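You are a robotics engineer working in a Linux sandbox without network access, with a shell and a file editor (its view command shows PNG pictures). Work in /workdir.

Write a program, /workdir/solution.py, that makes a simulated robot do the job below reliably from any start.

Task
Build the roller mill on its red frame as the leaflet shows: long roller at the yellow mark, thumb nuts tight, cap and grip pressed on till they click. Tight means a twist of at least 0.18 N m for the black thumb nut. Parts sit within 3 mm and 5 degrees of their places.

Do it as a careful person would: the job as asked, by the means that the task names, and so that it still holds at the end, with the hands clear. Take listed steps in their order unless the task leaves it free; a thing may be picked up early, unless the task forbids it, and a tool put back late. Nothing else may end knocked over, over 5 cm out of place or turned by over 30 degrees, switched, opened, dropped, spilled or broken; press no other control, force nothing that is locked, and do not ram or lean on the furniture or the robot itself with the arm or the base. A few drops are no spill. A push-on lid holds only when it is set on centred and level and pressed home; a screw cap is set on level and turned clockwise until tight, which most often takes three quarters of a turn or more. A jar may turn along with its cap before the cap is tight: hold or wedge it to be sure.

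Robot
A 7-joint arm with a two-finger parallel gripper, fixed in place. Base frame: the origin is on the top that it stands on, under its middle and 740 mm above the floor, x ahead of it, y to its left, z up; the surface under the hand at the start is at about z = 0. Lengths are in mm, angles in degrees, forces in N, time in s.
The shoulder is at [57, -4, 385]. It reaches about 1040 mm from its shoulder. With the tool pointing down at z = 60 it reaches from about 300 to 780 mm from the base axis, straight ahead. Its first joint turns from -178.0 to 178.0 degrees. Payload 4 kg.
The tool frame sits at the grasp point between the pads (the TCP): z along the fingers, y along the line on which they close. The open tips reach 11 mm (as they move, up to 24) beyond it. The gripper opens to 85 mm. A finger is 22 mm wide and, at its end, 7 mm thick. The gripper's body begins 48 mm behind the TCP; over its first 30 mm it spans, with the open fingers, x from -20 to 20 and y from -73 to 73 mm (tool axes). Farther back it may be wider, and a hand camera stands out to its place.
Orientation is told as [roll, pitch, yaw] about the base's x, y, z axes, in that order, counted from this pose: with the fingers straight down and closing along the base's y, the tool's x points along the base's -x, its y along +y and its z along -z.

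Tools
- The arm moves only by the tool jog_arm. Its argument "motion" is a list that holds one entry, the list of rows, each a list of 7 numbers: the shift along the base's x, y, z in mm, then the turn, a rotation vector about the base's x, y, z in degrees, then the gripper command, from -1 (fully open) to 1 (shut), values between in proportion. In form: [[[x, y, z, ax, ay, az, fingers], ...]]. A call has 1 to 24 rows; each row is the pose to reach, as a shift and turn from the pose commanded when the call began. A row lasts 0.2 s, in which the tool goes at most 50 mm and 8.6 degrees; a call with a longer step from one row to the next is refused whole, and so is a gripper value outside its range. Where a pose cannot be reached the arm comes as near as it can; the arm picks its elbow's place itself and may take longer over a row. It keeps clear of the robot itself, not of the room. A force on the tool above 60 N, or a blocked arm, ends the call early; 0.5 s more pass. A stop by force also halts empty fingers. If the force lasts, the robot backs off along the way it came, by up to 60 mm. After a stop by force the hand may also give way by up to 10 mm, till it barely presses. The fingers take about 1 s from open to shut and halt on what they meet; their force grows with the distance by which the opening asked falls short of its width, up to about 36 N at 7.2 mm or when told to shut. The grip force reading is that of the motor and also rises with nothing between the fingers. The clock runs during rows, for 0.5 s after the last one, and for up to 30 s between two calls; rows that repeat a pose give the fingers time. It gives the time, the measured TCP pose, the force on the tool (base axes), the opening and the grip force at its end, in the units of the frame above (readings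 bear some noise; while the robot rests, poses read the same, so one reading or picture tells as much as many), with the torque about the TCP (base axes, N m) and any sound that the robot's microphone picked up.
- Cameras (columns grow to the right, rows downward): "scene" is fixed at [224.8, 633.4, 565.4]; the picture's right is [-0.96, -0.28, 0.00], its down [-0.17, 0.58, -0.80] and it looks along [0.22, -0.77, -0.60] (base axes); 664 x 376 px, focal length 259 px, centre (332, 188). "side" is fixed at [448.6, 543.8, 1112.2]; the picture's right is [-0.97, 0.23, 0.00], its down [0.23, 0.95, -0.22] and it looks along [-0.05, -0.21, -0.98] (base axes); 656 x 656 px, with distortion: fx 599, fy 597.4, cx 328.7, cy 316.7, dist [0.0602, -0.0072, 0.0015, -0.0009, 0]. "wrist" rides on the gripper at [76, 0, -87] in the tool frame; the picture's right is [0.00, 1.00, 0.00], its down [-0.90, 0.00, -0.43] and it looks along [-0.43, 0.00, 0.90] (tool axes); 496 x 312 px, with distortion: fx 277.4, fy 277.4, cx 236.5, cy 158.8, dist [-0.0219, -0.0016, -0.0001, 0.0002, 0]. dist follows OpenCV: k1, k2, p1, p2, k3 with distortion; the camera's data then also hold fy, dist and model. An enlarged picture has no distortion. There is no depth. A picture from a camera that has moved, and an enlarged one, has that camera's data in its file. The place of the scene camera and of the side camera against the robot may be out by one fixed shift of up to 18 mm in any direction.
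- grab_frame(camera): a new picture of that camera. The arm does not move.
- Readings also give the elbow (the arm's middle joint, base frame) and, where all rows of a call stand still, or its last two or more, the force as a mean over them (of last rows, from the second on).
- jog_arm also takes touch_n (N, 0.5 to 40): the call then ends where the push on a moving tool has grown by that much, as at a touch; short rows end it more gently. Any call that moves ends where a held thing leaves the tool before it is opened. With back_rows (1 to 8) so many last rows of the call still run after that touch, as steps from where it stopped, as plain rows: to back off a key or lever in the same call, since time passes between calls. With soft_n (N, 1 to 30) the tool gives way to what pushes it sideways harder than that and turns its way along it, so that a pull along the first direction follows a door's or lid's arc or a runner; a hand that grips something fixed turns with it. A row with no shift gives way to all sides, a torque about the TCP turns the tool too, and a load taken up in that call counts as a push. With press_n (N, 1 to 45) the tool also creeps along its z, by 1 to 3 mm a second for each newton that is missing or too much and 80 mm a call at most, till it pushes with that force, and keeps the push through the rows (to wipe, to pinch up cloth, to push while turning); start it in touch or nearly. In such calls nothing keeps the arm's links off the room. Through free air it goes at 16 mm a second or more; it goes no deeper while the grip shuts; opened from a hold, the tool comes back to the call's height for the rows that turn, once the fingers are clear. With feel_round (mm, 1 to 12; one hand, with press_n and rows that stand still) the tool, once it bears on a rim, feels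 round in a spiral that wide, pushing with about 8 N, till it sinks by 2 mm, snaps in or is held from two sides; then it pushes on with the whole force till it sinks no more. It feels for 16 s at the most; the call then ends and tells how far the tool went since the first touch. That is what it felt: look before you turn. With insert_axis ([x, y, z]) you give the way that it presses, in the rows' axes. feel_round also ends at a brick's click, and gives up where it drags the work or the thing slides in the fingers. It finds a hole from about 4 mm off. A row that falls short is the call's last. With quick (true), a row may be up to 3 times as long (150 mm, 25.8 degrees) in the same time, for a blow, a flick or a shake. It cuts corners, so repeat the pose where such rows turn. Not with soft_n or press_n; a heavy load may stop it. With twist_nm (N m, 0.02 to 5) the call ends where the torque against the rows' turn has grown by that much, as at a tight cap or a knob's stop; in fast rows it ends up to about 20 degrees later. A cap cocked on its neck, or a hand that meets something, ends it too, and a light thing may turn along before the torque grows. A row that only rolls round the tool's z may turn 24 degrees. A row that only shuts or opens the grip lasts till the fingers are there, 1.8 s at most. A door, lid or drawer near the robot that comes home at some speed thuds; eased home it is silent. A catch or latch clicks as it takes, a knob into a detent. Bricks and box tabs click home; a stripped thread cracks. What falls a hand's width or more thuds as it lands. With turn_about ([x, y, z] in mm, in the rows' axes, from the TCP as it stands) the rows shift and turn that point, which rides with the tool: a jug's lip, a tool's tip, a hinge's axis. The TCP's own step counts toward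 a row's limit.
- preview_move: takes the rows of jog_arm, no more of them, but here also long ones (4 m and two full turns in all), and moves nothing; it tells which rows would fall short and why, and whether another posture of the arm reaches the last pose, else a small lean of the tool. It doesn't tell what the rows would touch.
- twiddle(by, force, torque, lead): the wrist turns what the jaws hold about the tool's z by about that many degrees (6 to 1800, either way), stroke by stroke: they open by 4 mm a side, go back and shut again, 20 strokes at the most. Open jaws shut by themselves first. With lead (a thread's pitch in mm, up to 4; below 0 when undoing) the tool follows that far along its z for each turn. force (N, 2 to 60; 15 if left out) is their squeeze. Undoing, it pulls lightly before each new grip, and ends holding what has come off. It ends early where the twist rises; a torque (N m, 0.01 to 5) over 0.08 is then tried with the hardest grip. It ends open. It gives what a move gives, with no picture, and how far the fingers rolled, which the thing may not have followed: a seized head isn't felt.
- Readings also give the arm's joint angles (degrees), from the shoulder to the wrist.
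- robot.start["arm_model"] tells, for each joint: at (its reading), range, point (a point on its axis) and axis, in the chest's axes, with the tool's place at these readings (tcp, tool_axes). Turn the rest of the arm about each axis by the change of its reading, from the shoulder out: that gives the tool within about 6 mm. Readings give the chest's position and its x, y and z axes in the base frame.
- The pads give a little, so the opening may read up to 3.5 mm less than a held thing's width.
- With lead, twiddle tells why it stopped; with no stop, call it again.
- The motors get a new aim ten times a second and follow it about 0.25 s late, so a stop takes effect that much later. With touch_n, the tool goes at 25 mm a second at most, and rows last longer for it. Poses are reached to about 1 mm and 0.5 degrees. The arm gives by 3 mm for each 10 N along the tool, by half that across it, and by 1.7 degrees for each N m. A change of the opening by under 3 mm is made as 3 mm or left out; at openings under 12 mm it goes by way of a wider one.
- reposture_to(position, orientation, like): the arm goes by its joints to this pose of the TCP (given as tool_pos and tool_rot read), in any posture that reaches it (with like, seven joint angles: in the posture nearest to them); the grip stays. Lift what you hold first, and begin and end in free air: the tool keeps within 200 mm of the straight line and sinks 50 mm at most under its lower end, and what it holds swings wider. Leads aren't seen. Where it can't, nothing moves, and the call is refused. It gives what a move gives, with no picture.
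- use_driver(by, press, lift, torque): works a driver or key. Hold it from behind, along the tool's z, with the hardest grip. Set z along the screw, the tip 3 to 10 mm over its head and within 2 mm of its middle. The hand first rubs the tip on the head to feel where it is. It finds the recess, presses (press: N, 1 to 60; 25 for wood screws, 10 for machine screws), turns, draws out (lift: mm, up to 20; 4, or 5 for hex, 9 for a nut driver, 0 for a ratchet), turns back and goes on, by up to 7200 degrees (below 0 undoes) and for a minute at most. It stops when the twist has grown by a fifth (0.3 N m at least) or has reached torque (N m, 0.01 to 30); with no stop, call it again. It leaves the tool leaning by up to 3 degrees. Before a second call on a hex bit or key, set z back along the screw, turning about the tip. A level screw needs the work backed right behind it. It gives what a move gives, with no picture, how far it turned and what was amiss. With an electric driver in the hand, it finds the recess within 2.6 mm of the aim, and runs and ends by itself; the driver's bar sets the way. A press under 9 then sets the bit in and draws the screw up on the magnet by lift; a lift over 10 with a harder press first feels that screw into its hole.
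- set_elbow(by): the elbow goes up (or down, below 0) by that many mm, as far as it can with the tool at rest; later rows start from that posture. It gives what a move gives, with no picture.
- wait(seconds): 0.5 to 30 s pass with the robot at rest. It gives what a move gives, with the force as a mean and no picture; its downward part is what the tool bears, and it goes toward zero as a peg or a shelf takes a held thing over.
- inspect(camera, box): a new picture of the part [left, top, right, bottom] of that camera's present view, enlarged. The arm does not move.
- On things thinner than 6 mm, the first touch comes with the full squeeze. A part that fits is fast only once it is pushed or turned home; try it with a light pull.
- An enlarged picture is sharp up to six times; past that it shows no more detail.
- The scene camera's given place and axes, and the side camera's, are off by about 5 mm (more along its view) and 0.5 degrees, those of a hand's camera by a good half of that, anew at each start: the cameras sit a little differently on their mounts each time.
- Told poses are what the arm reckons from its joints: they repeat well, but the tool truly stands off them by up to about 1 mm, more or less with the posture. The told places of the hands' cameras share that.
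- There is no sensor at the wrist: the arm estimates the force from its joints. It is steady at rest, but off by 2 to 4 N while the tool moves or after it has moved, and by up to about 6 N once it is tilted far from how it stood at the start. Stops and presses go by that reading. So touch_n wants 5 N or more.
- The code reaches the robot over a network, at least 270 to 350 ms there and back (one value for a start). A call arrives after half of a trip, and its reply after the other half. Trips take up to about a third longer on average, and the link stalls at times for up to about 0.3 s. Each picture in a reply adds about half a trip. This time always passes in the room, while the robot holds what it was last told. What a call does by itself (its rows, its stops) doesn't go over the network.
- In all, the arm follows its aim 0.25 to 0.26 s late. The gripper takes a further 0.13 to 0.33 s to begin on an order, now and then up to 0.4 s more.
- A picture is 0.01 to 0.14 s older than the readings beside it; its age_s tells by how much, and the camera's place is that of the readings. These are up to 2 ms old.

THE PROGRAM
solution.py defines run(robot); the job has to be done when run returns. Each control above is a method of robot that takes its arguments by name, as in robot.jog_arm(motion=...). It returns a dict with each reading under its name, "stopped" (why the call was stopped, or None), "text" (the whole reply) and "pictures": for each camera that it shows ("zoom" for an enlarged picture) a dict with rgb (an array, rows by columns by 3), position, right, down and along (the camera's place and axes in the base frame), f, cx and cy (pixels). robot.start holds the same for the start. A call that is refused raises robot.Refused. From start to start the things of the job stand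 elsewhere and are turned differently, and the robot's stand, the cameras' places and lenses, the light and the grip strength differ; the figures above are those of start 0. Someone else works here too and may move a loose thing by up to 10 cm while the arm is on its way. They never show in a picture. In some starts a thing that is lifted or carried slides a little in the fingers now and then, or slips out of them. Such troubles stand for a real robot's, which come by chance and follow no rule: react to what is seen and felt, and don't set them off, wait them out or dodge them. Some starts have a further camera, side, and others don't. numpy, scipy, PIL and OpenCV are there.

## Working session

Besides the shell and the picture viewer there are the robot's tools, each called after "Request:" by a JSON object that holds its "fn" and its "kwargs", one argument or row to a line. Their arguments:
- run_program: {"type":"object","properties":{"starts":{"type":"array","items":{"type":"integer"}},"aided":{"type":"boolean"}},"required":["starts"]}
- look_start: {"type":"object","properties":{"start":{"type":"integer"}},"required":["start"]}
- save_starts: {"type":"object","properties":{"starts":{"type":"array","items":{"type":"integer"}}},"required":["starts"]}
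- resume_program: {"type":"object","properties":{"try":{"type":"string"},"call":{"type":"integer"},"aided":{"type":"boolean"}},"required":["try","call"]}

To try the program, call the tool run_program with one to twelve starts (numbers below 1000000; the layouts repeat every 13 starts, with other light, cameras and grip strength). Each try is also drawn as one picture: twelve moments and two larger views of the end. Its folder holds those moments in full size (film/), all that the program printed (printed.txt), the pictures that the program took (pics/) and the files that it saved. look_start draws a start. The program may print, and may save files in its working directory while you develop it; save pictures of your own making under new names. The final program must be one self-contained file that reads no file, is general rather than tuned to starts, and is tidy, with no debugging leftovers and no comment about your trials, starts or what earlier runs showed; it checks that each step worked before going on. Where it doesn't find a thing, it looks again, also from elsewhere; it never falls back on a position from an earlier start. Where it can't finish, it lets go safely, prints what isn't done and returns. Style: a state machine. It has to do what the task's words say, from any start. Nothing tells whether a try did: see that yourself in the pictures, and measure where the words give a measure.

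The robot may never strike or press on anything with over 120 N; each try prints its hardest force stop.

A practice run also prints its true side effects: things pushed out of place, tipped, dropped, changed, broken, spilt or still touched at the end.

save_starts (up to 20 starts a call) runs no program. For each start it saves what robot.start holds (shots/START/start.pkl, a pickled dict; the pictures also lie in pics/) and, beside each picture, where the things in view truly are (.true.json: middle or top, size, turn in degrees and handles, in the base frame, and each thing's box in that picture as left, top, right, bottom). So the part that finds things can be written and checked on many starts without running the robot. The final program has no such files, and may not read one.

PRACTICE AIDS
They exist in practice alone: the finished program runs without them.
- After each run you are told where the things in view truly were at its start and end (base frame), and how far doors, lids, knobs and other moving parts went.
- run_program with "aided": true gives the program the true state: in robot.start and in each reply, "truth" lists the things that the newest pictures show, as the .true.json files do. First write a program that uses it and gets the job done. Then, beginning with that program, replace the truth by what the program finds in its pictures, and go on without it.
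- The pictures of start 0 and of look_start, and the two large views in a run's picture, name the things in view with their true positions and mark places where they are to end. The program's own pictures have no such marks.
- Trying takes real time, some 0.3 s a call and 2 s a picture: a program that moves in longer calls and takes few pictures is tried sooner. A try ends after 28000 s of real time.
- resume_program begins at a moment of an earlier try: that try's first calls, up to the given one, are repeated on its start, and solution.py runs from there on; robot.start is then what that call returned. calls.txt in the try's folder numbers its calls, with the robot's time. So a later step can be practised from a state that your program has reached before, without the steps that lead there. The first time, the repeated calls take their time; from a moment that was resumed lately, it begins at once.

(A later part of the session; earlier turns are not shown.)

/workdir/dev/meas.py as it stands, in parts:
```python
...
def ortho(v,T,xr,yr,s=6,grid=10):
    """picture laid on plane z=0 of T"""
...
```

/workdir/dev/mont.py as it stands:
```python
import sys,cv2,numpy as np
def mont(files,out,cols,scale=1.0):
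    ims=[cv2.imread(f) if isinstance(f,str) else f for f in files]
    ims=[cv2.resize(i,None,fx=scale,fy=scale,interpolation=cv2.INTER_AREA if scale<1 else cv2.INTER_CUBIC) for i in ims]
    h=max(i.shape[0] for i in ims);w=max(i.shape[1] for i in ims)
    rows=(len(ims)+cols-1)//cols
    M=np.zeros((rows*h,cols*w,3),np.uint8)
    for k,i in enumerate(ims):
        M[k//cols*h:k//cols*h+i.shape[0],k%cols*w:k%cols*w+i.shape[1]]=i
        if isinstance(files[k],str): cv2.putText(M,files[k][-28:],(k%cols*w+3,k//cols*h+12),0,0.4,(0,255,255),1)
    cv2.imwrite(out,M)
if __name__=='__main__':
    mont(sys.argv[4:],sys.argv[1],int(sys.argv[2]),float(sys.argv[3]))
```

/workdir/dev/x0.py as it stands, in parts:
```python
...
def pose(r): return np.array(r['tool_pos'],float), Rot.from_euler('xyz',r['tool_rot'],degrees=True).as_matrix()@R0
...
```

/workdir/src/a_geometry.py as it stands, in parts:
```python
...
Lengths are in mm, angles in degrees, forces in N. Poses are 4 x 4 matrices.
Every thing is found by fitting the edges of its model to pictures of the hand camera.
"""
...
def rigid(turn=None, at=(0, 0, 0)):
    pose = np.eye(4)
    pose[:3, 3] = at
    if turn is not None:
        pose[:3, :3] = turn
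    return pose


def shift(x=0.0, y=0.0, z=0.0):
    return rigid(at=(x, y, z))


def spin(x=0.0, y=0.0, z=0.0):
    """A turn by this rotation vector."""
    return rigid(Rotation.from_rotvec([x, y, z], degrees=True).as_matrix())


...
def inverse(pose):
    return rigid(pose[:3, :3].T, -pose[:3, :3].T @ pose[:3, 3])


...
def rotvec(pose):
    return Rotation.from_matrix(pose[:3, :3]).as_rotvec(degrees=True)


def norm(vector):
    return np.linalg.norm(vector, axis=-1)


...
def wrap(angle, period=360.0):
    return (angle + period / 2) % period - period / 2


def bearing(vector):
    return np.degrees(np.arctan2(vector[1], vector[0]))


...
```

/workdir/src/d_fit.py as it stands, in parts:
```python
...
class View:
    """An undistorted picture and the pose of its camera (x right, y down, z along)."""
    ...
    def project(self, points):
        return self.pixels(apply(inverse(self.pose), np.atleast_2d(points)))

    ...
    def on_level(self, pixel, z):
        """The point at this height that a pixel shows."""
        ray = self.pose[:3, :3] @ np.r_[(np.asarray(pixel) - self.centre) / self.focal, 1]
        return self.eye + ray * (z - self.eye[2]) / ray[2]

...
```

View /workdir/view/a.png

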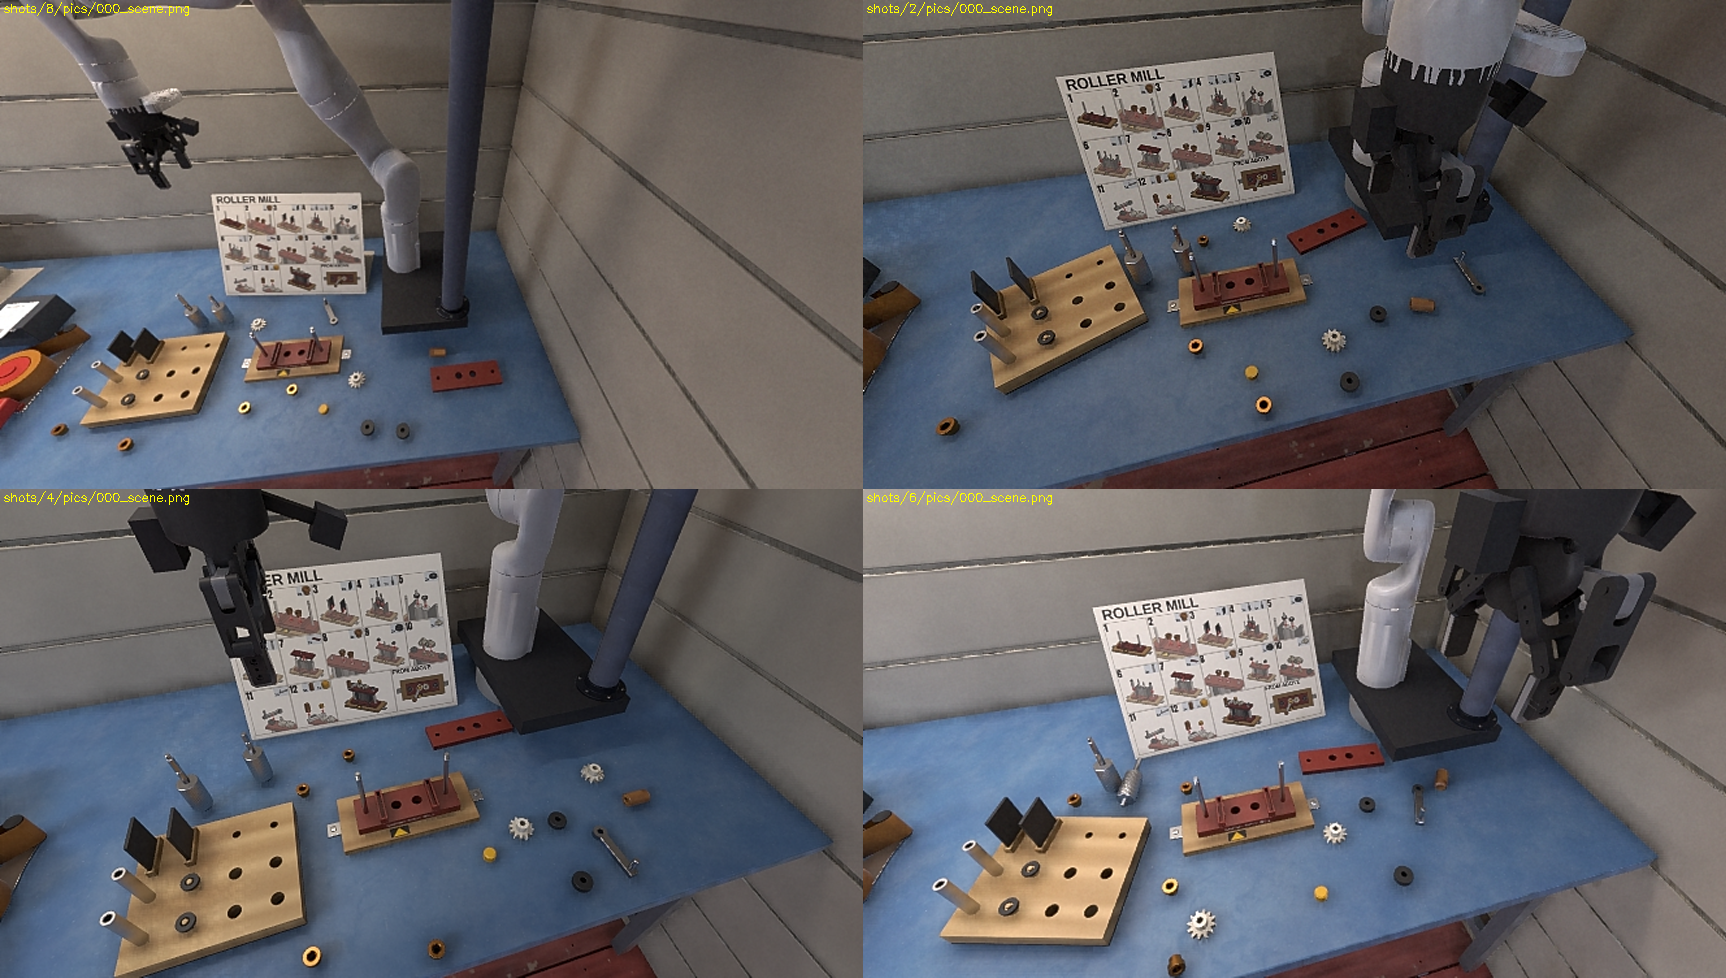

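```bash
cd /workdir; export OMP_NUM_THREADS=1 OPENBLAS_NUM_THREADS=1; cat > dev/m9.py <<'E'
exec(open('/workdir/dev/meas.py').read())
fix,_=pickle.load(open('/workdir/dev/fix8b.pkl','rb'))
L=pickle.load(open('/workdir/runs/009_start8/log.pkl','rb'))[:2]+pickle.load(open('/workdir/runs/006_start8/log.pkl','rb'))[12:]
V=[View(l['pic'],fix) for l in L]
for v in V: print(v.eye,v.pose[:3,2])
mont([ortho(V[i],shift(z=100),(-250,350),(-200,300),.95,50) for i in range(9)],'/workdir/view/a.png',3,1)
E
python3 dev/m9.py
```

```text
[103.84 321.6  569.65] [-0.17 -0.3  -0.94]
[103.84 321.6  569.55] [-0.17 -0.3  -0.94]
[245.53 189.48 541.31] [ 0.31  0.31 -0.9 ]
[216.2  163.72 469.12] [ 0.65  0.64 -0.41]
[234.43 149.58 469.84] [ 0.5   0.77 -0.41]
[376.78 223.78 541.63] [-0.41  0.15 -0.9 ]
[374.65 278.26 540.63] [-0.42 -0.15 -0.9 ]
[408.58 290.77 489.54] [-0.78 -0.28 -0.56]
[412.54 291.91 466.27] [-0.87 -0.31 -0.39]
```

View /workdir/view/a.png

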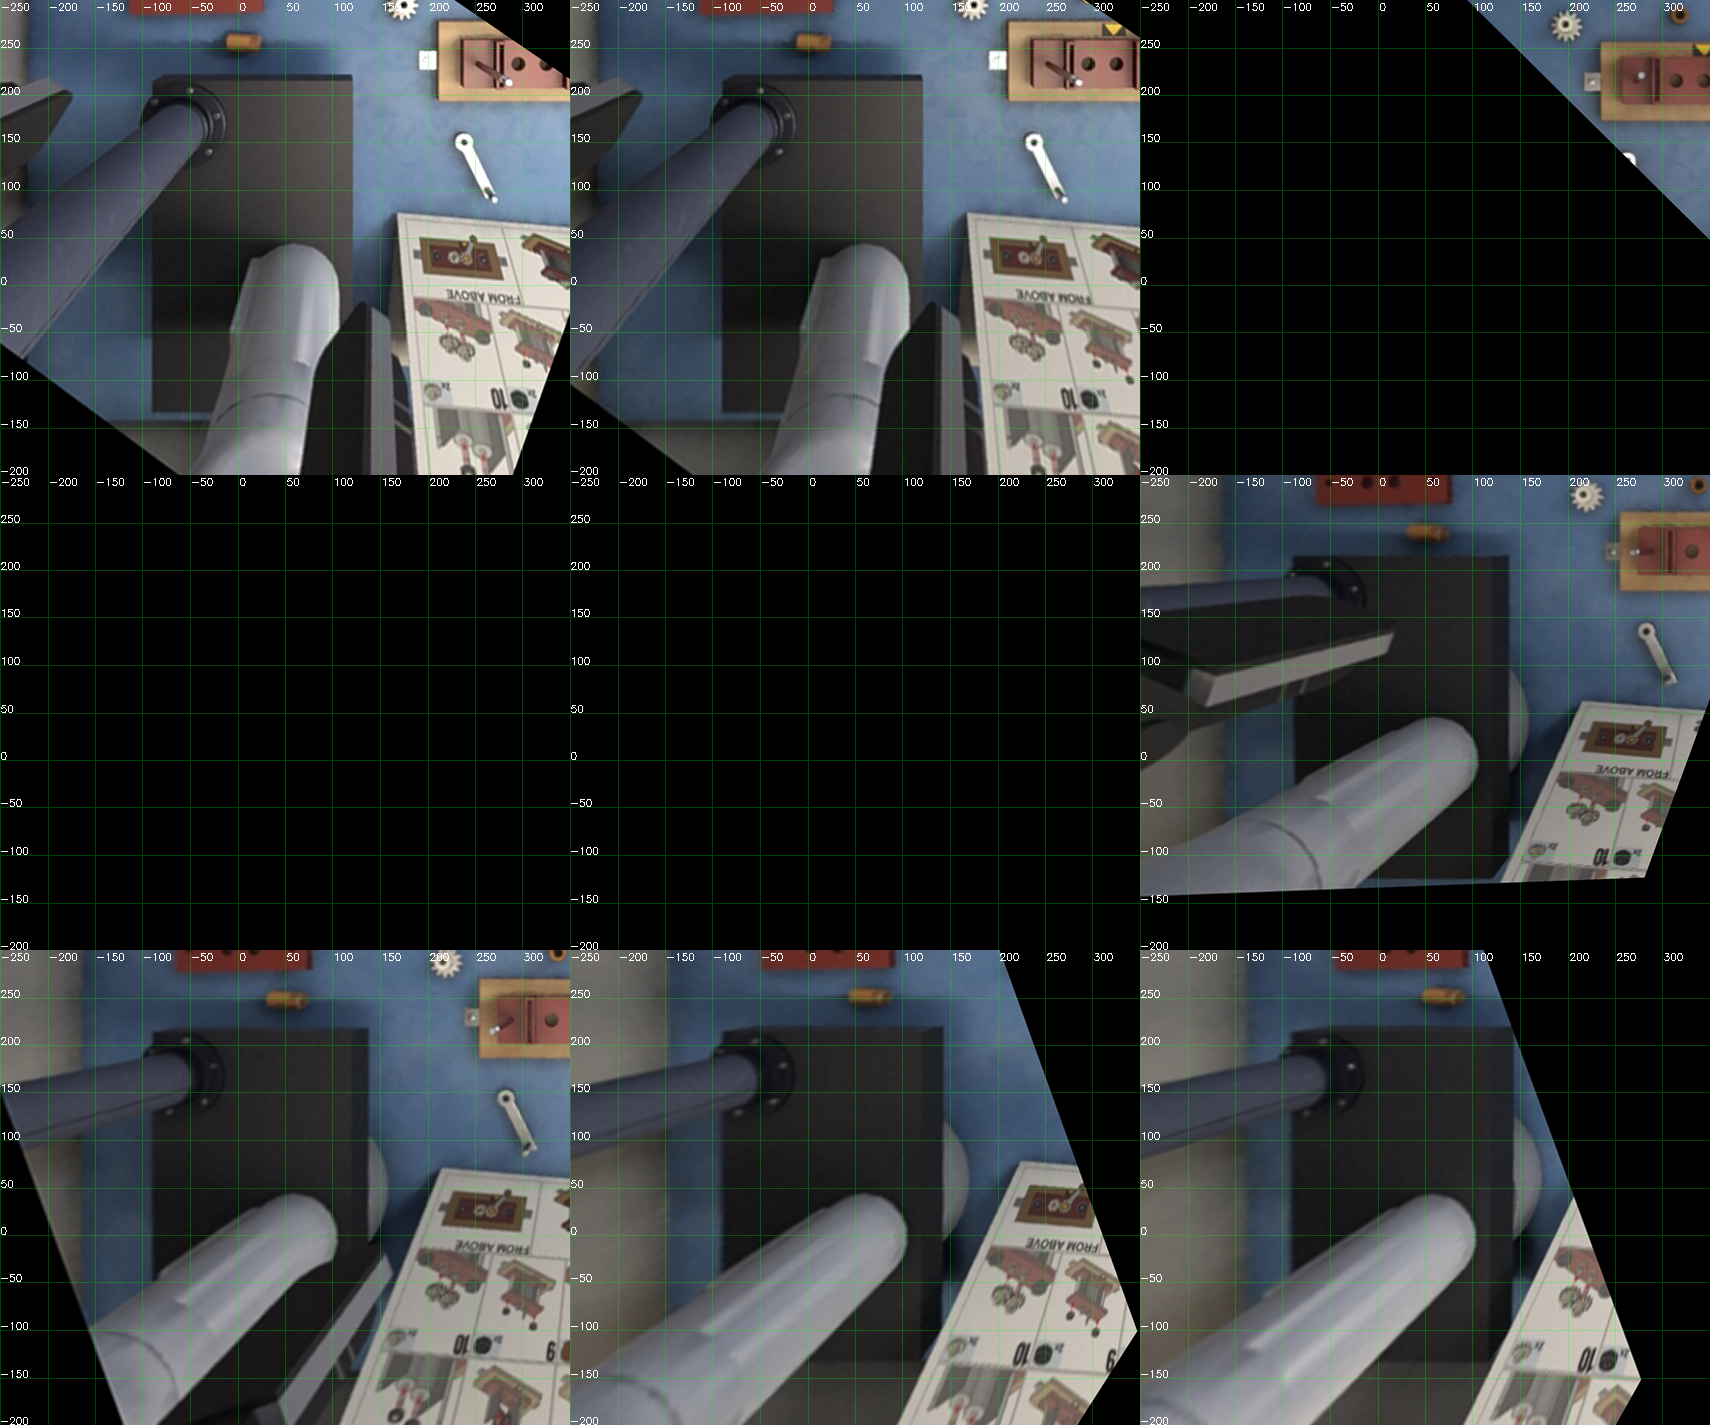

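```bash
cd /workdir; export OMP_NUM_THREADS=1 OPENBLAS_NUM_THREADS=1; cat > dev/m10.py <<'E'
exec(open('/workdir/dev/meas.py').read())
ims=[]
for s in range(13):
    st=pickle.load(open(f'/workdir/shots/{s}/start.pkl','rb')); p=st['pictures']['side']
    K=np.array([[p['f'],0,p['cx']],[0,p.get('fy',p['f']),p['cy']],[0,0,1]]); K2=K.copy();K2[1,1]=K[0,0]
    p=dict(p); p['rgb']=cv2.undistort(p['rgb'],K,np.array(p.get('dist',[0]*5)),None,K2)
    v=View(p,np.eye(4)); sc=.42; im=ortho(v,np.eye(4),(-400,1000),(-350,550),sc,100)
    def put(P,c):
        q=np.array([v.on_level(a,0) for a in v.project(P)]); cv2.polylines(im,[np.int32(np.c_[(q[:,0]+400)*sc,(550-q[:,1])*sc])],True,c,1)
    put(np.array([(-90,-134,100),(120,-134,100),(120,215,100),(-90,215,100.)]),(0,0,255)); put(np.array([(-58,170,100),(-58,170,500.)]),(0,0,255))
    cv2.putText(im,str(s),(30,40),0,1,(0,255,255),2); ims.append(im)
mont(ims,'/workdir/view/a.png',3,1)
print(st['arm_model'])
E
python3 dev/m10.py; grep -h "^go\|^jog" runs/010_start8/printed.txt | cut -c1-110 | head -30
```

```text
{'at': [73.53, 19.44, -3.2, 86.74, 1.17, 73.8, 103.12], 'range': [[-175.0, 175.0], [-126.0, 126.0], [-175.0, 175.0], [2.0, 145.0], [-175.0, 175.0], [-117.0, 117.0], [-175.0, 175.0]], 'point': [[60.0, 0.0, -128.3], [65.2, -1.5, 0.0], [91.1, 63.8, 198.4], [104.8, 132.4, 396.9], [144.1, 328.9, 339.1], [167.0, 428.0, 309.6], [167.1, 428.2, 142.2]], 'axis': [[0.0, 0.0, 1.0], [-0.959, 0.2835, 0.0], [-0.0944, -0.3192, -0.943], [-0.9724, 0.2325, 0.0186], [-0.2183, -0.9354, 0.2781], [-0.9739, 0.227, -0.0009], [-0.0011, -0.0006, 1.0]], 'slides': [False, False, False, False, False, False, False], 'tcp': [167.2, 428.3, 0.1], 'tool_axes': [[-1.0, 0.0001, -0.0011], [0.0001, 1.0, 0.0006], [0.0011, 0.0006, -1.0]]}
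jog 2 rows real 0.3 t 1.4 err [ 0.5 -0.3  0. ] [-0.  -0.1  0. ] [24.2, 28.7, 50.0, 66.8, -21.6, 93.4, -159.5] 
go 14 t 14.1 j7 -117 err [-0.6 -0.8  0. ] [-0.02  0.1  -0.2 ] [46.0, 7.0, 10.9, 106.3, -1.5, 66.9, -114.8] [10
go 8 t 20.5 j7 -57 err [0.2 0.2 0.4] [-0.06  0.13  0.  ] [42.3, 11.5, 6.9, 100.7, -1.6, 68.0, -55.0] [126.0, 5
go 8 t 26.9 j7 -1 err [0.2 0.  0.4] [-0.14  0.01  0.  ] [38.1, 13.7, -3.7, 97.8, 1.0, 68.6, -2.1] [141.8, 57.0
go 8 t 33.5 j7 54 err [ 0.1 -0.1 -0.4] [ 0.26  0.25 -0.1 ] [33.1, 12.4, -14.7, 100.2, 3.0, 67.8, 51.3] [137.1,
go 7 t 39.5 j7 104 err [0.3 0.2 0. ] [ 0.22 -0.01  0.1 ] [26.7, 9.3, -22.5, 104.4, 3.7, 66.9, 99.7] [120.9, 23
go 13 t 47.0 j7 2 err [-0.   0.   0.1] [-0.15  0.13 -0.1 ] [50.0, 32.8, 2.8, 120.3, -3.3, 27.1, 5.3] [211.2, 1
go 5 t 49.9 j7 1 err [-0.3  0.5  0.2] [-0.  -0.   0.2] [50.4, 72.3, 4.1, 48.8, -2.7, 94.0, 3.0] [320.1, 306.2,
go 13 t 54.3 j7 57 err [-0.6 -0.3  0.3] [0.03 0.22 0.  ] [45.4, 41.1, -10.6, 110.2, 13.6, 30.0, 44.8] [258.0, 
go 9 t 57.7 j7 -13 err [ 0.1  0.1 -0.7] [-0.23  0.19 -0.1 ] [66.6, 33.0, 5.8, 120.6, -7.0, 27.1, -5.6] [155.8,
go 5 t 60.6 j7 -9 err [ 0.1 -0.7 -0.4] [ 0.18 -0.26  0.06] [57.1, 71.3, 0.9, 51.5, -4.5, 91.7, -5.3] [281.0, 3
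go 13 t 64.8 j7 45 err [-0.7  0.6  0.4] [-0.22  0.03  0.2 ] [57.3, 41.8, -11.9, 109.0, 15.6, 31.0, 30.5] [216.
go 10 t 68.5 j7 -30 err [1.  0.3 0.6] [ 0.28  0.02 -0.1 ] [83.4, 33.3, 4.7, 119.2, -5.8, 27.4, -24.4] [92.1, 2
go 6 t 71.5 j7 -23 err [ 0.2 -0.6 -1. ] [-0.28  0.13  0.16] [66.7, 70.6, -0.4, 53.9, -9.2, 89.6, -13.9] [221.9
go 13 t 75.9 j7 30 err [-0.5  0.4  0.5] [ 0.15  0.16 -0.2 ] [74.4, 42.2, -8.7, 107.0, 10.9, 31.5, 19.7] [141.0
go 9 t 79.4 j7 -18 err [ 0.1 -0.7  0.5] [ 0.14  0.01 -0.2 ] [71.7, 26.8, 4.6, 136.3, -7.2, 17.0, -10.9] [124.9
go 5 t 82.3 j7 -13 err [ 0.5 -0.2 -0.4] [-0.26  0.    0.22] [59.3, 61.5, 0.8, 77.2, -5.6, 76.3, -5.5] [253.0, 
go 13 t 86.6 j7 39 err [-0.6  0.9  0. ] [0.  0.  0.3] [63.7, 35.9, -9.7, 125.1, 16.6, 20.2, 23.1] [174.1, 218.
go 17 t 91.6 j7 -2 err [-0.2  0.2 -0.2] [ 0.13 -0.06 -0.2 ] [29.2, 11.0, 8.8, 139.6, -3.7, 29.5, 2.6] [134.1, 
go 8 t 94.9 j7 37 err [ 0.3 -0.2 -0.1] [-0.13 -0.06  0.  ] [28.6, 21.5, -5.3, 132.7, 4.8, 26.0, 32.1] [198.1, 
go 6 t 98.9 j7 -11 err [-0.1  0.3  0.5] [ 0.  0. -0.] [44.1, 16.9, 4.5, 107.4, -1.6, 55.7, -8.9] [152.0, 81.8,
go 11 t 102.2 j7 38 err [ 0.9 -0.6 -0.3] [0. 0. 0.] [14.1, 38.9, 3.7, 69.7, -2.5, 71.5, 39.6] [317.9, 59.2, 71
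go 5 t 107.3 j7 32 err [-21.7 -28.8  15.2] [ 7.92 -5.81 -0.2 ] [21.0, 73.7, 8.5, 5.4, 2.4, 118.5, 33.4] [439.1
go 15 t 114.5 j7 -47 err [-0.4  0.2  0.4] [-0.27 -0.17  0.1 ] [19.5, 39.0, 23.5, 71.8, -15.1, 72.1, -36.0] [31
go 10 t 120.5 j7 -3 err [-0.   0.3 -0.4] [-0.13  0.06 -0.1 ] [24.6, 61.4, 10.0, 21.3, -8.7, 97.6, -1.0] [399.1
go 9 t 127.5 j7 52 err [0.  0.2 0.4] [-0.28  0.15  0.1 ] [28.0, 54.5, 1.0, 35.9, -0.7, 89.8, 52.7] [365.1, 156
go 28 t 139.0 j7 -136 err [0.  0.  0.1] [-0.4   0.12 -0.12] [37.9, 35.6, 43.3, 86.0, -35.3, 65.4, -106.8] [260
go 23 t 149.9 j7 -11 err [ 0.2 -0.6  0. ] [-0.31 -0.06  0.3 ] [48.3, 17.0, 9.7, 107.5, -3.1, 55.8, -7.0] [147.
go 6 t 152.2 j7 -18 err [-1.1  0.4  0.1] [ 0.28  0.02 -0.1 ] [68.5, 16.2, 0.6, 108.6, -0.3, 55.0, -17.9] [108.
go 9 t 154.9 j7 -25 err [18.6 15.   8.1] [-1.37  0.28 -3.3 ] [94.2, 9.8, -12.2, 135.0, 13.3, 28.5, -40.7] [60.
```

View /workdir/view/a.png

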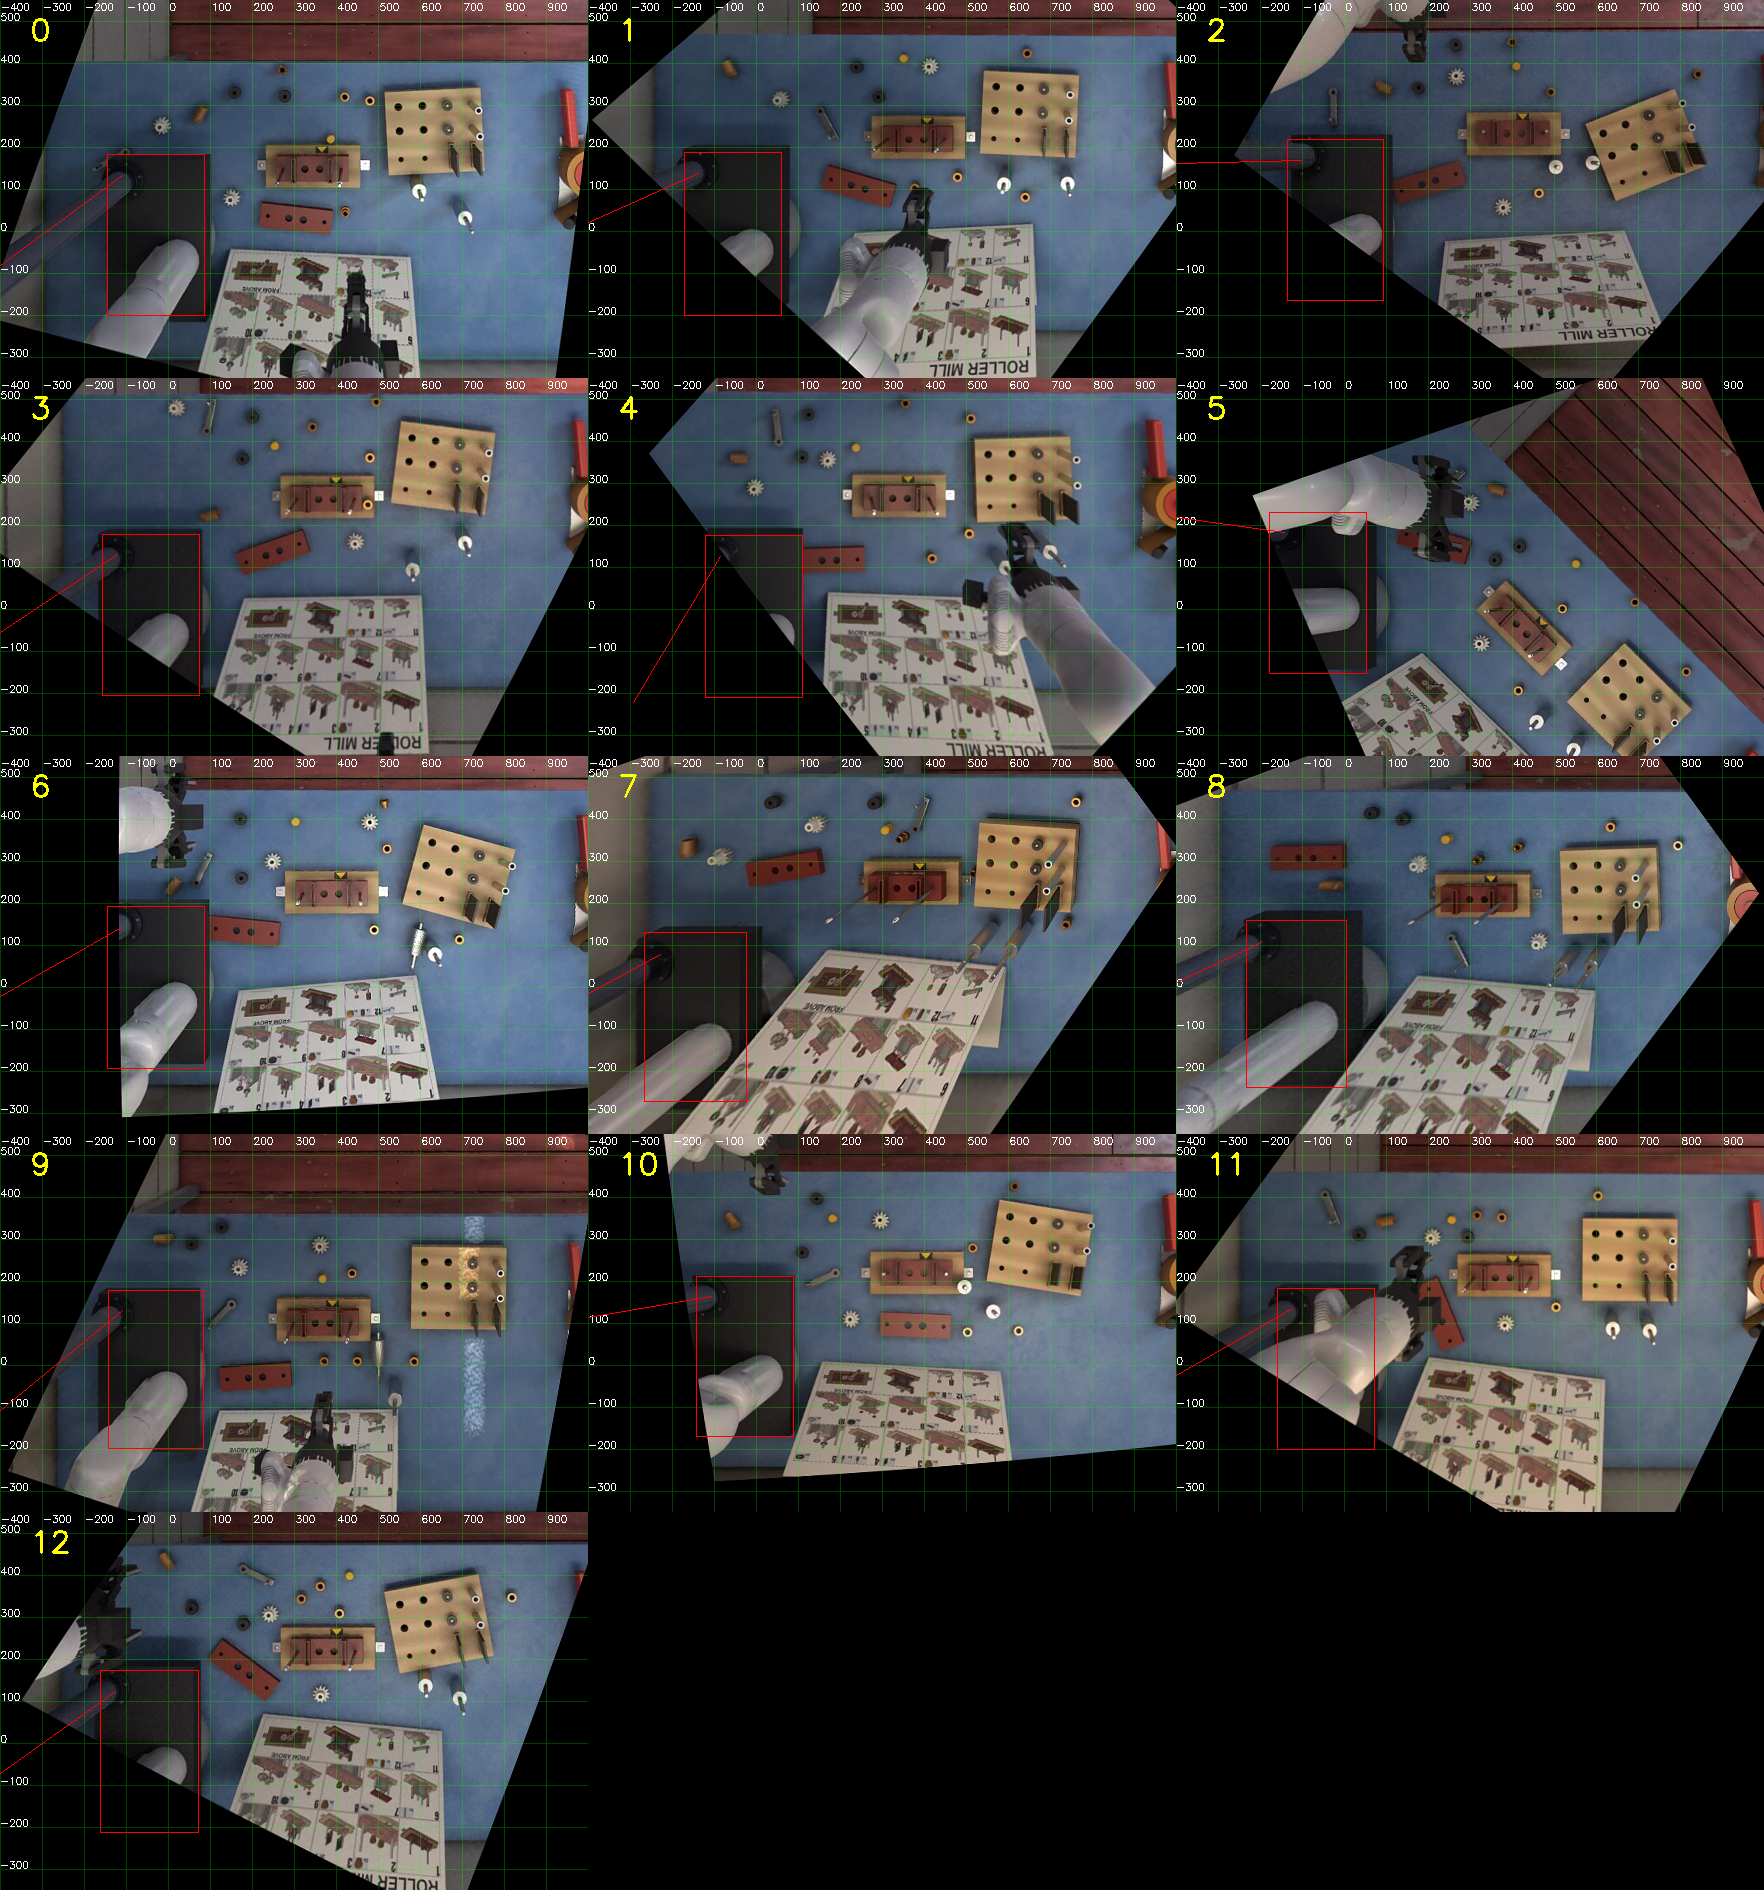

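```bash
cd /workdir; export OMP_NUM_THREADS=1 OPENBLAS_NUM_THREADS=1; cat > src/e_kin.py <<'E'
# ---------------------------------------------------------------- the arm's kinematics

SHOULDER = np.array([60.0, 0.0, 385.0])
LINKS = (420.8, 314.4, 309.5)
JOINT_LOW = np.array([-175, -126, -175, 2, -175, -117, -175])
JOINT_HIGH = np.array([175, 126, 175, 145, 175, 117, 175])
JOINT_SIGNS = np.array([1, 1, -1, 1, -1, 1, -1])
HALF_TURN = np.diag([-1.0, -1.0, 1.0])


def euler(order, *angles):
    return Rotation.from_euler(order, np.stack(np.broadcast_arrays(*angles), -1), degrees=True).as_matrix()


def skeleton(joints):
    """The elbow, the wrist and the tool's pose at these joint angles."""
    q = np.asarray(joints) * JOINT_SIGNS
    upper = euler("ZYZ", *q[:3])
    fore = upper @ euler("YZ", q[3], 0)
    tool = fore @ euler("ZYZ", *q[4:]) @ HALF_TURN
    elbow = SHOULDER + LINKS[0] * upper[:, 2]
    wrist = elbow + LINKS[1] * fore[:, 2]
    return elbow, wrist, rigid(tool, wrist + LINKS[2] * tool[:, 2])


def postures(poses, swivel):
    """Joint angles for each tool pose with the third joint at swivel, and how awkward they are (inf: out of reach)."""
    upper, fore, hand = LINKS
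    reach = poses[:, :3, 3] - hand * poses[:, :3, 2] - SHOULDER
    bend = np.arccos(np.clip((norm(reach) ** 2 - upper ** 2 - fore ** 2) / (2 * upper * fore), -1, 1))
    ahead, aside = fore * np.sin(bend) * np.cos(np.radians(swivel)), -fore * np.sin(bend) * np.sin(np.radians(swivel))
    radius = norm(reach[:, :2])
    level = np.sqrt(np.maximum(radius ** 2 - aside ** 2, 0))
    q1 = wrap(bearing(reach.T) - np.degrees(np.arctan2(aside, level)))
    q2 = np.degrees(np.arctan2(level, reach[:, 2]) - np.arctan2(ahead, upper + fore * np.cos(bend)))
    q4 = np.degrees(bend)
    rest = (euler("ZYZ", q1, q2, -swivel) @ euler("YZ", q4, 0)).transpose(0, 2, 1) @ poses[:, :3, :3] @ HALF_TURN
    sign = np.where(rest[:, 0, 2] < -0.2, -1, 1)
    q5 = np.degrees(np.arctan2(-sign * rest[:, 1, 2], sign * rest[:, 0, 2]))
    q6 = sign * np.degrees(np.arccos(np.clip(rest[:, 2, 2], -1, 1)))
    q7 = np.degrees(np.arctan2(-sign * rest[:, 2, 1], -sign * rest[:, 2, 0]))
    joints = np.stack([q1, q2, np.full(len(poses), swivel), q4, q5, q6, q7], 1)
    room = np.minimum(joints - JOINT_LOW, JOINT_HIGH - joints) - (8, 4, 8, 12, 15, 2, 15)
    strain = (abs(swivel) / 40 + (q5 / 70) ** 2 + (q7 / 110) ** 4 + np.maximum(30 - abs(q6), 0) / 6
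              + np.sum(np.maximum(1 - room / 8, 0), axis=1))
    return joints, np.where((room.min(1) > 0) & (level > 60) & (abs(q6) > 12), strain, np.inf)


E
cat > dev/t1.py <<'E'
exec(open('/workdir/dev/meas.py').read()); exec(open('/workdir/src/e_kin.py').read())
L=pickle.load(open('/workdir/runs/010_start8/log.pkl','rb'))
for l in L[::7]:
    T=rigid(l['pose'][1],l['pose'][0]); q=np.array(l['q']); e,w,F=skeleton(q); j,c=postures(T[None],q[2])
    print(q,(F-T)[:3,3],rotvec(inverse(F)@T),j[0]-q,c)
E
python3 dev/t1.py
cat > dev/x2.py <<'E'
R0=np.diag([-1.,1,-1])
def T_(r): return rigid(Rotation.from_euler('xyz',r['tool_rot'],degrees=True).as_matrix()@R0,r['tool_pos'])
def hand(x,y,z,yaw,lean=0): return shift(x,y,z)@spin(z=yaw)@spin(y=-lean)@rigid(R0)
def run(robot):
    import time
    np.set_printoptions(precision=2,suppress=True,linewidth=170)
    f=open('log.txt','w')
    S=dict(aim=T_(robot.start),g=-1,r=robot.start)
    def rep(tag,T):
        r=S['r'];M=T_(r); print(tag,'t',r['t'],'err',(M-T)[:3,3],rotvec(M@inverse(T)),'F',r['wrist_force'],'q',r['joint angles'],r['stopped'],file=f)
    def jog(T,n,tag='',hold=1,**k):
        A=S['aim'];d=(T-A)[:3,3];w=rotvec(T@inverse(A))
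        S['r']=robot.jog_arm(motion=[[[*map(float,d*i/n),*map(float,w*i/n),S['g']] for i in list(range(1,n+1))+[n]*hold]],**k)
        S['aim']=T_(S['r']) if S['r']['stopped'] else T; rep('jog '+tag,T)
    def go(T,sw=0):
        j,c=postures(T[None],sw); t=time.time()
        try: S['r']=robot.reposture_to(position=T[:3,3].tolist(),orientation=Rotation.from_matrix(T[:3,:3]@R0).as_euler('xyz',degrees=True).tolist(),like=j[0].tolist())
        except robot.Refused as e: print('refused',e,file=f); return
        S['aim']=T; print('like',j[0],c,round(time.time()-t,2),S['r']['text'][:300].replace('\n',' | '),file=f); rep('rep',T)
    jog(shift(z=60)@S['aim'],2)
    go(hand(350,380,300,200)); jog(hand(350,380,300,200),1,'same')
    go(hand(500,400,200,270)); S['g']=1
    for z in (100,90,85,82,80): jog(hand(500,400,z,270),3,f'z{z}')
    for dx in (.3,.6,.9,1.2,1.5,1.8,1.5,1.2,.9,.6,.3,0): jog(hand(500+dx,400,80,270),1,f'dx{dx}')
    for k,dx in enumerate((.3,.6,.9,1.2,.6,0,-.6)): jog(hand(500+dx,400,78-2*k,270),1,f'dx{dx} dz2')
    for k in range(6): jog(hand(500,400,60-4*k,270),4,f'slow')
    jog(hand(500,400,16,270),12,'touch',touch_n=6); print(S['r']['text'],file=f)
    S['r']=robot.wait(seconds=.5); rep('wait',S['aim'])
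    jog(shift(z=-3)@S['aim'],3,'push'); jog(shift(z=3)@S['aim'],3,'back');jog(shift(z=2)@S['aim'],3,'back');jog(shift(z=2)@S['aim'],3,'back')
    jog(hand(500,400,200,270),5)
    go(hand(500,400,200,120)); go(hand(300,380,250,140,45)); jog(hand(300,380,150,140,45),3);jog(hand(300,380,250,140,45),3)
    go(hand(100,380,300,270)); go(hand(-100,330,250,190,-20),-60); jog(hand(-100,300,150,190,-20),3);jog(hand(-120,260,120,190,-20),3); jog(hand(-100,330,250,190,-20),4)
    go(hand(400,300,300,200))
    f.close()
E
cat src/a_geometry.py src/e_kin.py dev/x2.py > solution.py
```

```text
[  46.     7.    10.9  106.3   -1.5   66.9 -114.8] [-0.78 -2.27  0.77] [-0.01  0.02 -0.01] [ 0.19  0.32  0.   -0.22 -0.05 -0.07 -0.17] [1.47]
[ 42.3  11.5   6.9 100.7  -1.6  68.  -55. ] [ 0.17 -1.92  0.41] [-0.07  0.05 -0.07] [ 0.3   0.17  0.   -0.14  0.07 -0.   -0.27] [0.24]
[38.1 13.7 -3.7 97.8  1.  68.6 -2.1] [ 1.64 -0.55  0.15] [-0.04 -0.03 -0.04] [ 0.25 -0.08  0.    0.14  0.04 -0.02 -0.23] [0.09]
[ 33.1  12.4 -14.7 100.2   3.   67.8  51.3] [ 3.28  1.08 -0.46] [0.01 0.01 0.  ] [ 0.14 -0.43  0.    0.46 -0.13 -0.05 -0.12] [0.42]
[ 26.7   9.3 -22.5 104.4   3.7  66.9  99.7] [ 4.36  1.81 -0.56] [-0.04 -0.01 -0.02] [ 0.11 -0.65  0.    0.64 -0.26 -0.08 -0.02] [1.24]
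[ 57.3  41.8 -11.9 109.   15.6  31.   30.5] [ 1.52  0.99 -1.59] [-0.02  0.01  0.02] [ 0.12 -0.32  0.    0.3  -0.08 -0.01 -0.11] [0.35]
[ 29.2  11.    8.8 139.6  -3.7  29.5   2.6] [-1.22 -1.8   0.52] [-0.05  0.02  0.14] [ 0.34  0.27  0.   -0.21  0.01 -0.08 -0.5 ] [inf]
[14.1 38.9  3.7 69.7 -2.5 71.5 39.6] [-0.33 -0.98  0.29] [-0.05 -0.01  0.02] [ 0.11  0.07  0.   -0.07  0.05 -0.02 -0.16] [0.11]
[ 19.5  39.   23.5  71.8 -15.1  72.1 -36. ] [-3.98 -1.65  2.97] [-0.03  0.11  0.01] [ 0.04  0.67  0.   -0.66 -0.13 -0.05 -0.18] [0.65]
[24.6 61.4 10.  21.3 -8.7 97.6 -1. ] [ 0.05 -1.64  1.91] [ 0.05 -0.08  0.03] [ 0.08  0.29  0.   -0.28 -0.07  0.07 -0.17] [0.39]
[28.  54.5  1.  35.9 -0.7 89.8 52.7] [ 0.31 -0.55  0.39] [ 0.01 -0.09  0.01] [ 0.08  0.08  0.   -0.09  0.06  0.08 -0.1 ] [0.08]
[  37.9   35.6   43.3   86.   -35.3   65.4 -106.8] [-6.92 -2.41  4.97] [0.06 0.03 0.  ] [-0.29  1.25  0.   -1.05 -0.76  0.07  0.12] [2.23]
[ 80.8  23.3 -40.6 125.8  24.1  38.7 -18.5] [-0.77  7.94 -3.11] [-0.03 -0.02 -0.02] [ 0.07 -1.36  0.    1.04 -1.28 -0.19  0.7 ] [1.35]
```

Request:
{"fn": "run_program", "kwargs": {
  "starts": [8]
}}

```text
start 8: the program ran to its end; ended at 111 s after 51 calls; force stops 0; side effects: none; picture: runs/011_start8/film.png
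truly, at the start (base frame, mm): bronze bush middle [330.0, 303.0, 9.0], turned -8.0 degrees; bronze bush middle [424.0, 333.0, 9.0], turned -113.0 degrees; long drive roller middle [618.0, 95.0, 69.0], turned -173.0 degrees; roller washer middle [669.0, 299.0, 39.0], turned -178.0 degrees; spacer tube middle [724.0, 301.0, 65.0], turned -178.0 degrees; cheek panel middle [728.0, 186.0, 65.0], turned -178.0 degrees; roller gear middle [468.0, 109.0, 10.0], turned 57.0 degrees; bronze bush middle [796.0, 338.0, 9.0], turned 12.0 degrees; bronze bush middle [640.0, 381.0, 9.0], turned 89.0 degrees; short idler roller middle [553.0, 90.0, 60.0], turned 94.0 degrees; roller washer middle [671.0, 244.0, 39.0], turned -178.0 degrees; spacer tube middle [726.0, 246.0, 65.0], turned -178.0 degrees; cheek panel middle [678.0, 185.0, 65.0], turned -178.0 degrees; roller gear middle [187.0, 291.0, 10.0], turned 146.0 degrees; bearing plate middle [-72.0, 307.0, 6.0], turned 1.0 degrees; crank arm middle [278.0, 88.0, 18.0], turned -64.0 degrees
truly, at the end (base frame, mm): bronze bush middle [330.0, 303.0, 9.0], turned -8.0 degrees; bronze bush middle [424.0, 333.0, 9.0], turned -113.0 degrees; long drive roller middle [618.0, 95.0, 69.0], turned -173.0 degrees; roller washer middle [669.0, 299.0, 39.0], turned -178.0 degrees; spacer tube middle [724.0, 301.0, 65.0], turned -178.0 degrees; cheek panel middle [728.0, 186.0, 65.0], turned -178.0 degrees; roller gear middle [468.0, 109.0, 10.0], turned 57.0 degrees; bronze bush middle [796.0, 338.0, 9.0], turned 12.0 degrees; bronze bush middle [640.0, 381.0, 9.0], turned 89.0 degrees; short idler roller middle [553.0, 90.0, 60.0], turned 94.0 degrees; roller washer middle [671.0, 244.0, 39.0], turned -178.0 degrees; spacer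 tube middle [726.0, 246.0, 65.0], turned -178.0 degrees; cheek panel middle [678.0, 185.0, 65.0], turned -178.0 degrees; roller gear middle [187.0, 291.0, 10.0], turned 146.0 degrees; bearing plate middle [-72.0, 307.0, 6.0], turned 1.0 degrees; crank arm middle [278.0, 88.0, 18.0], turned -64.0 degrees
```

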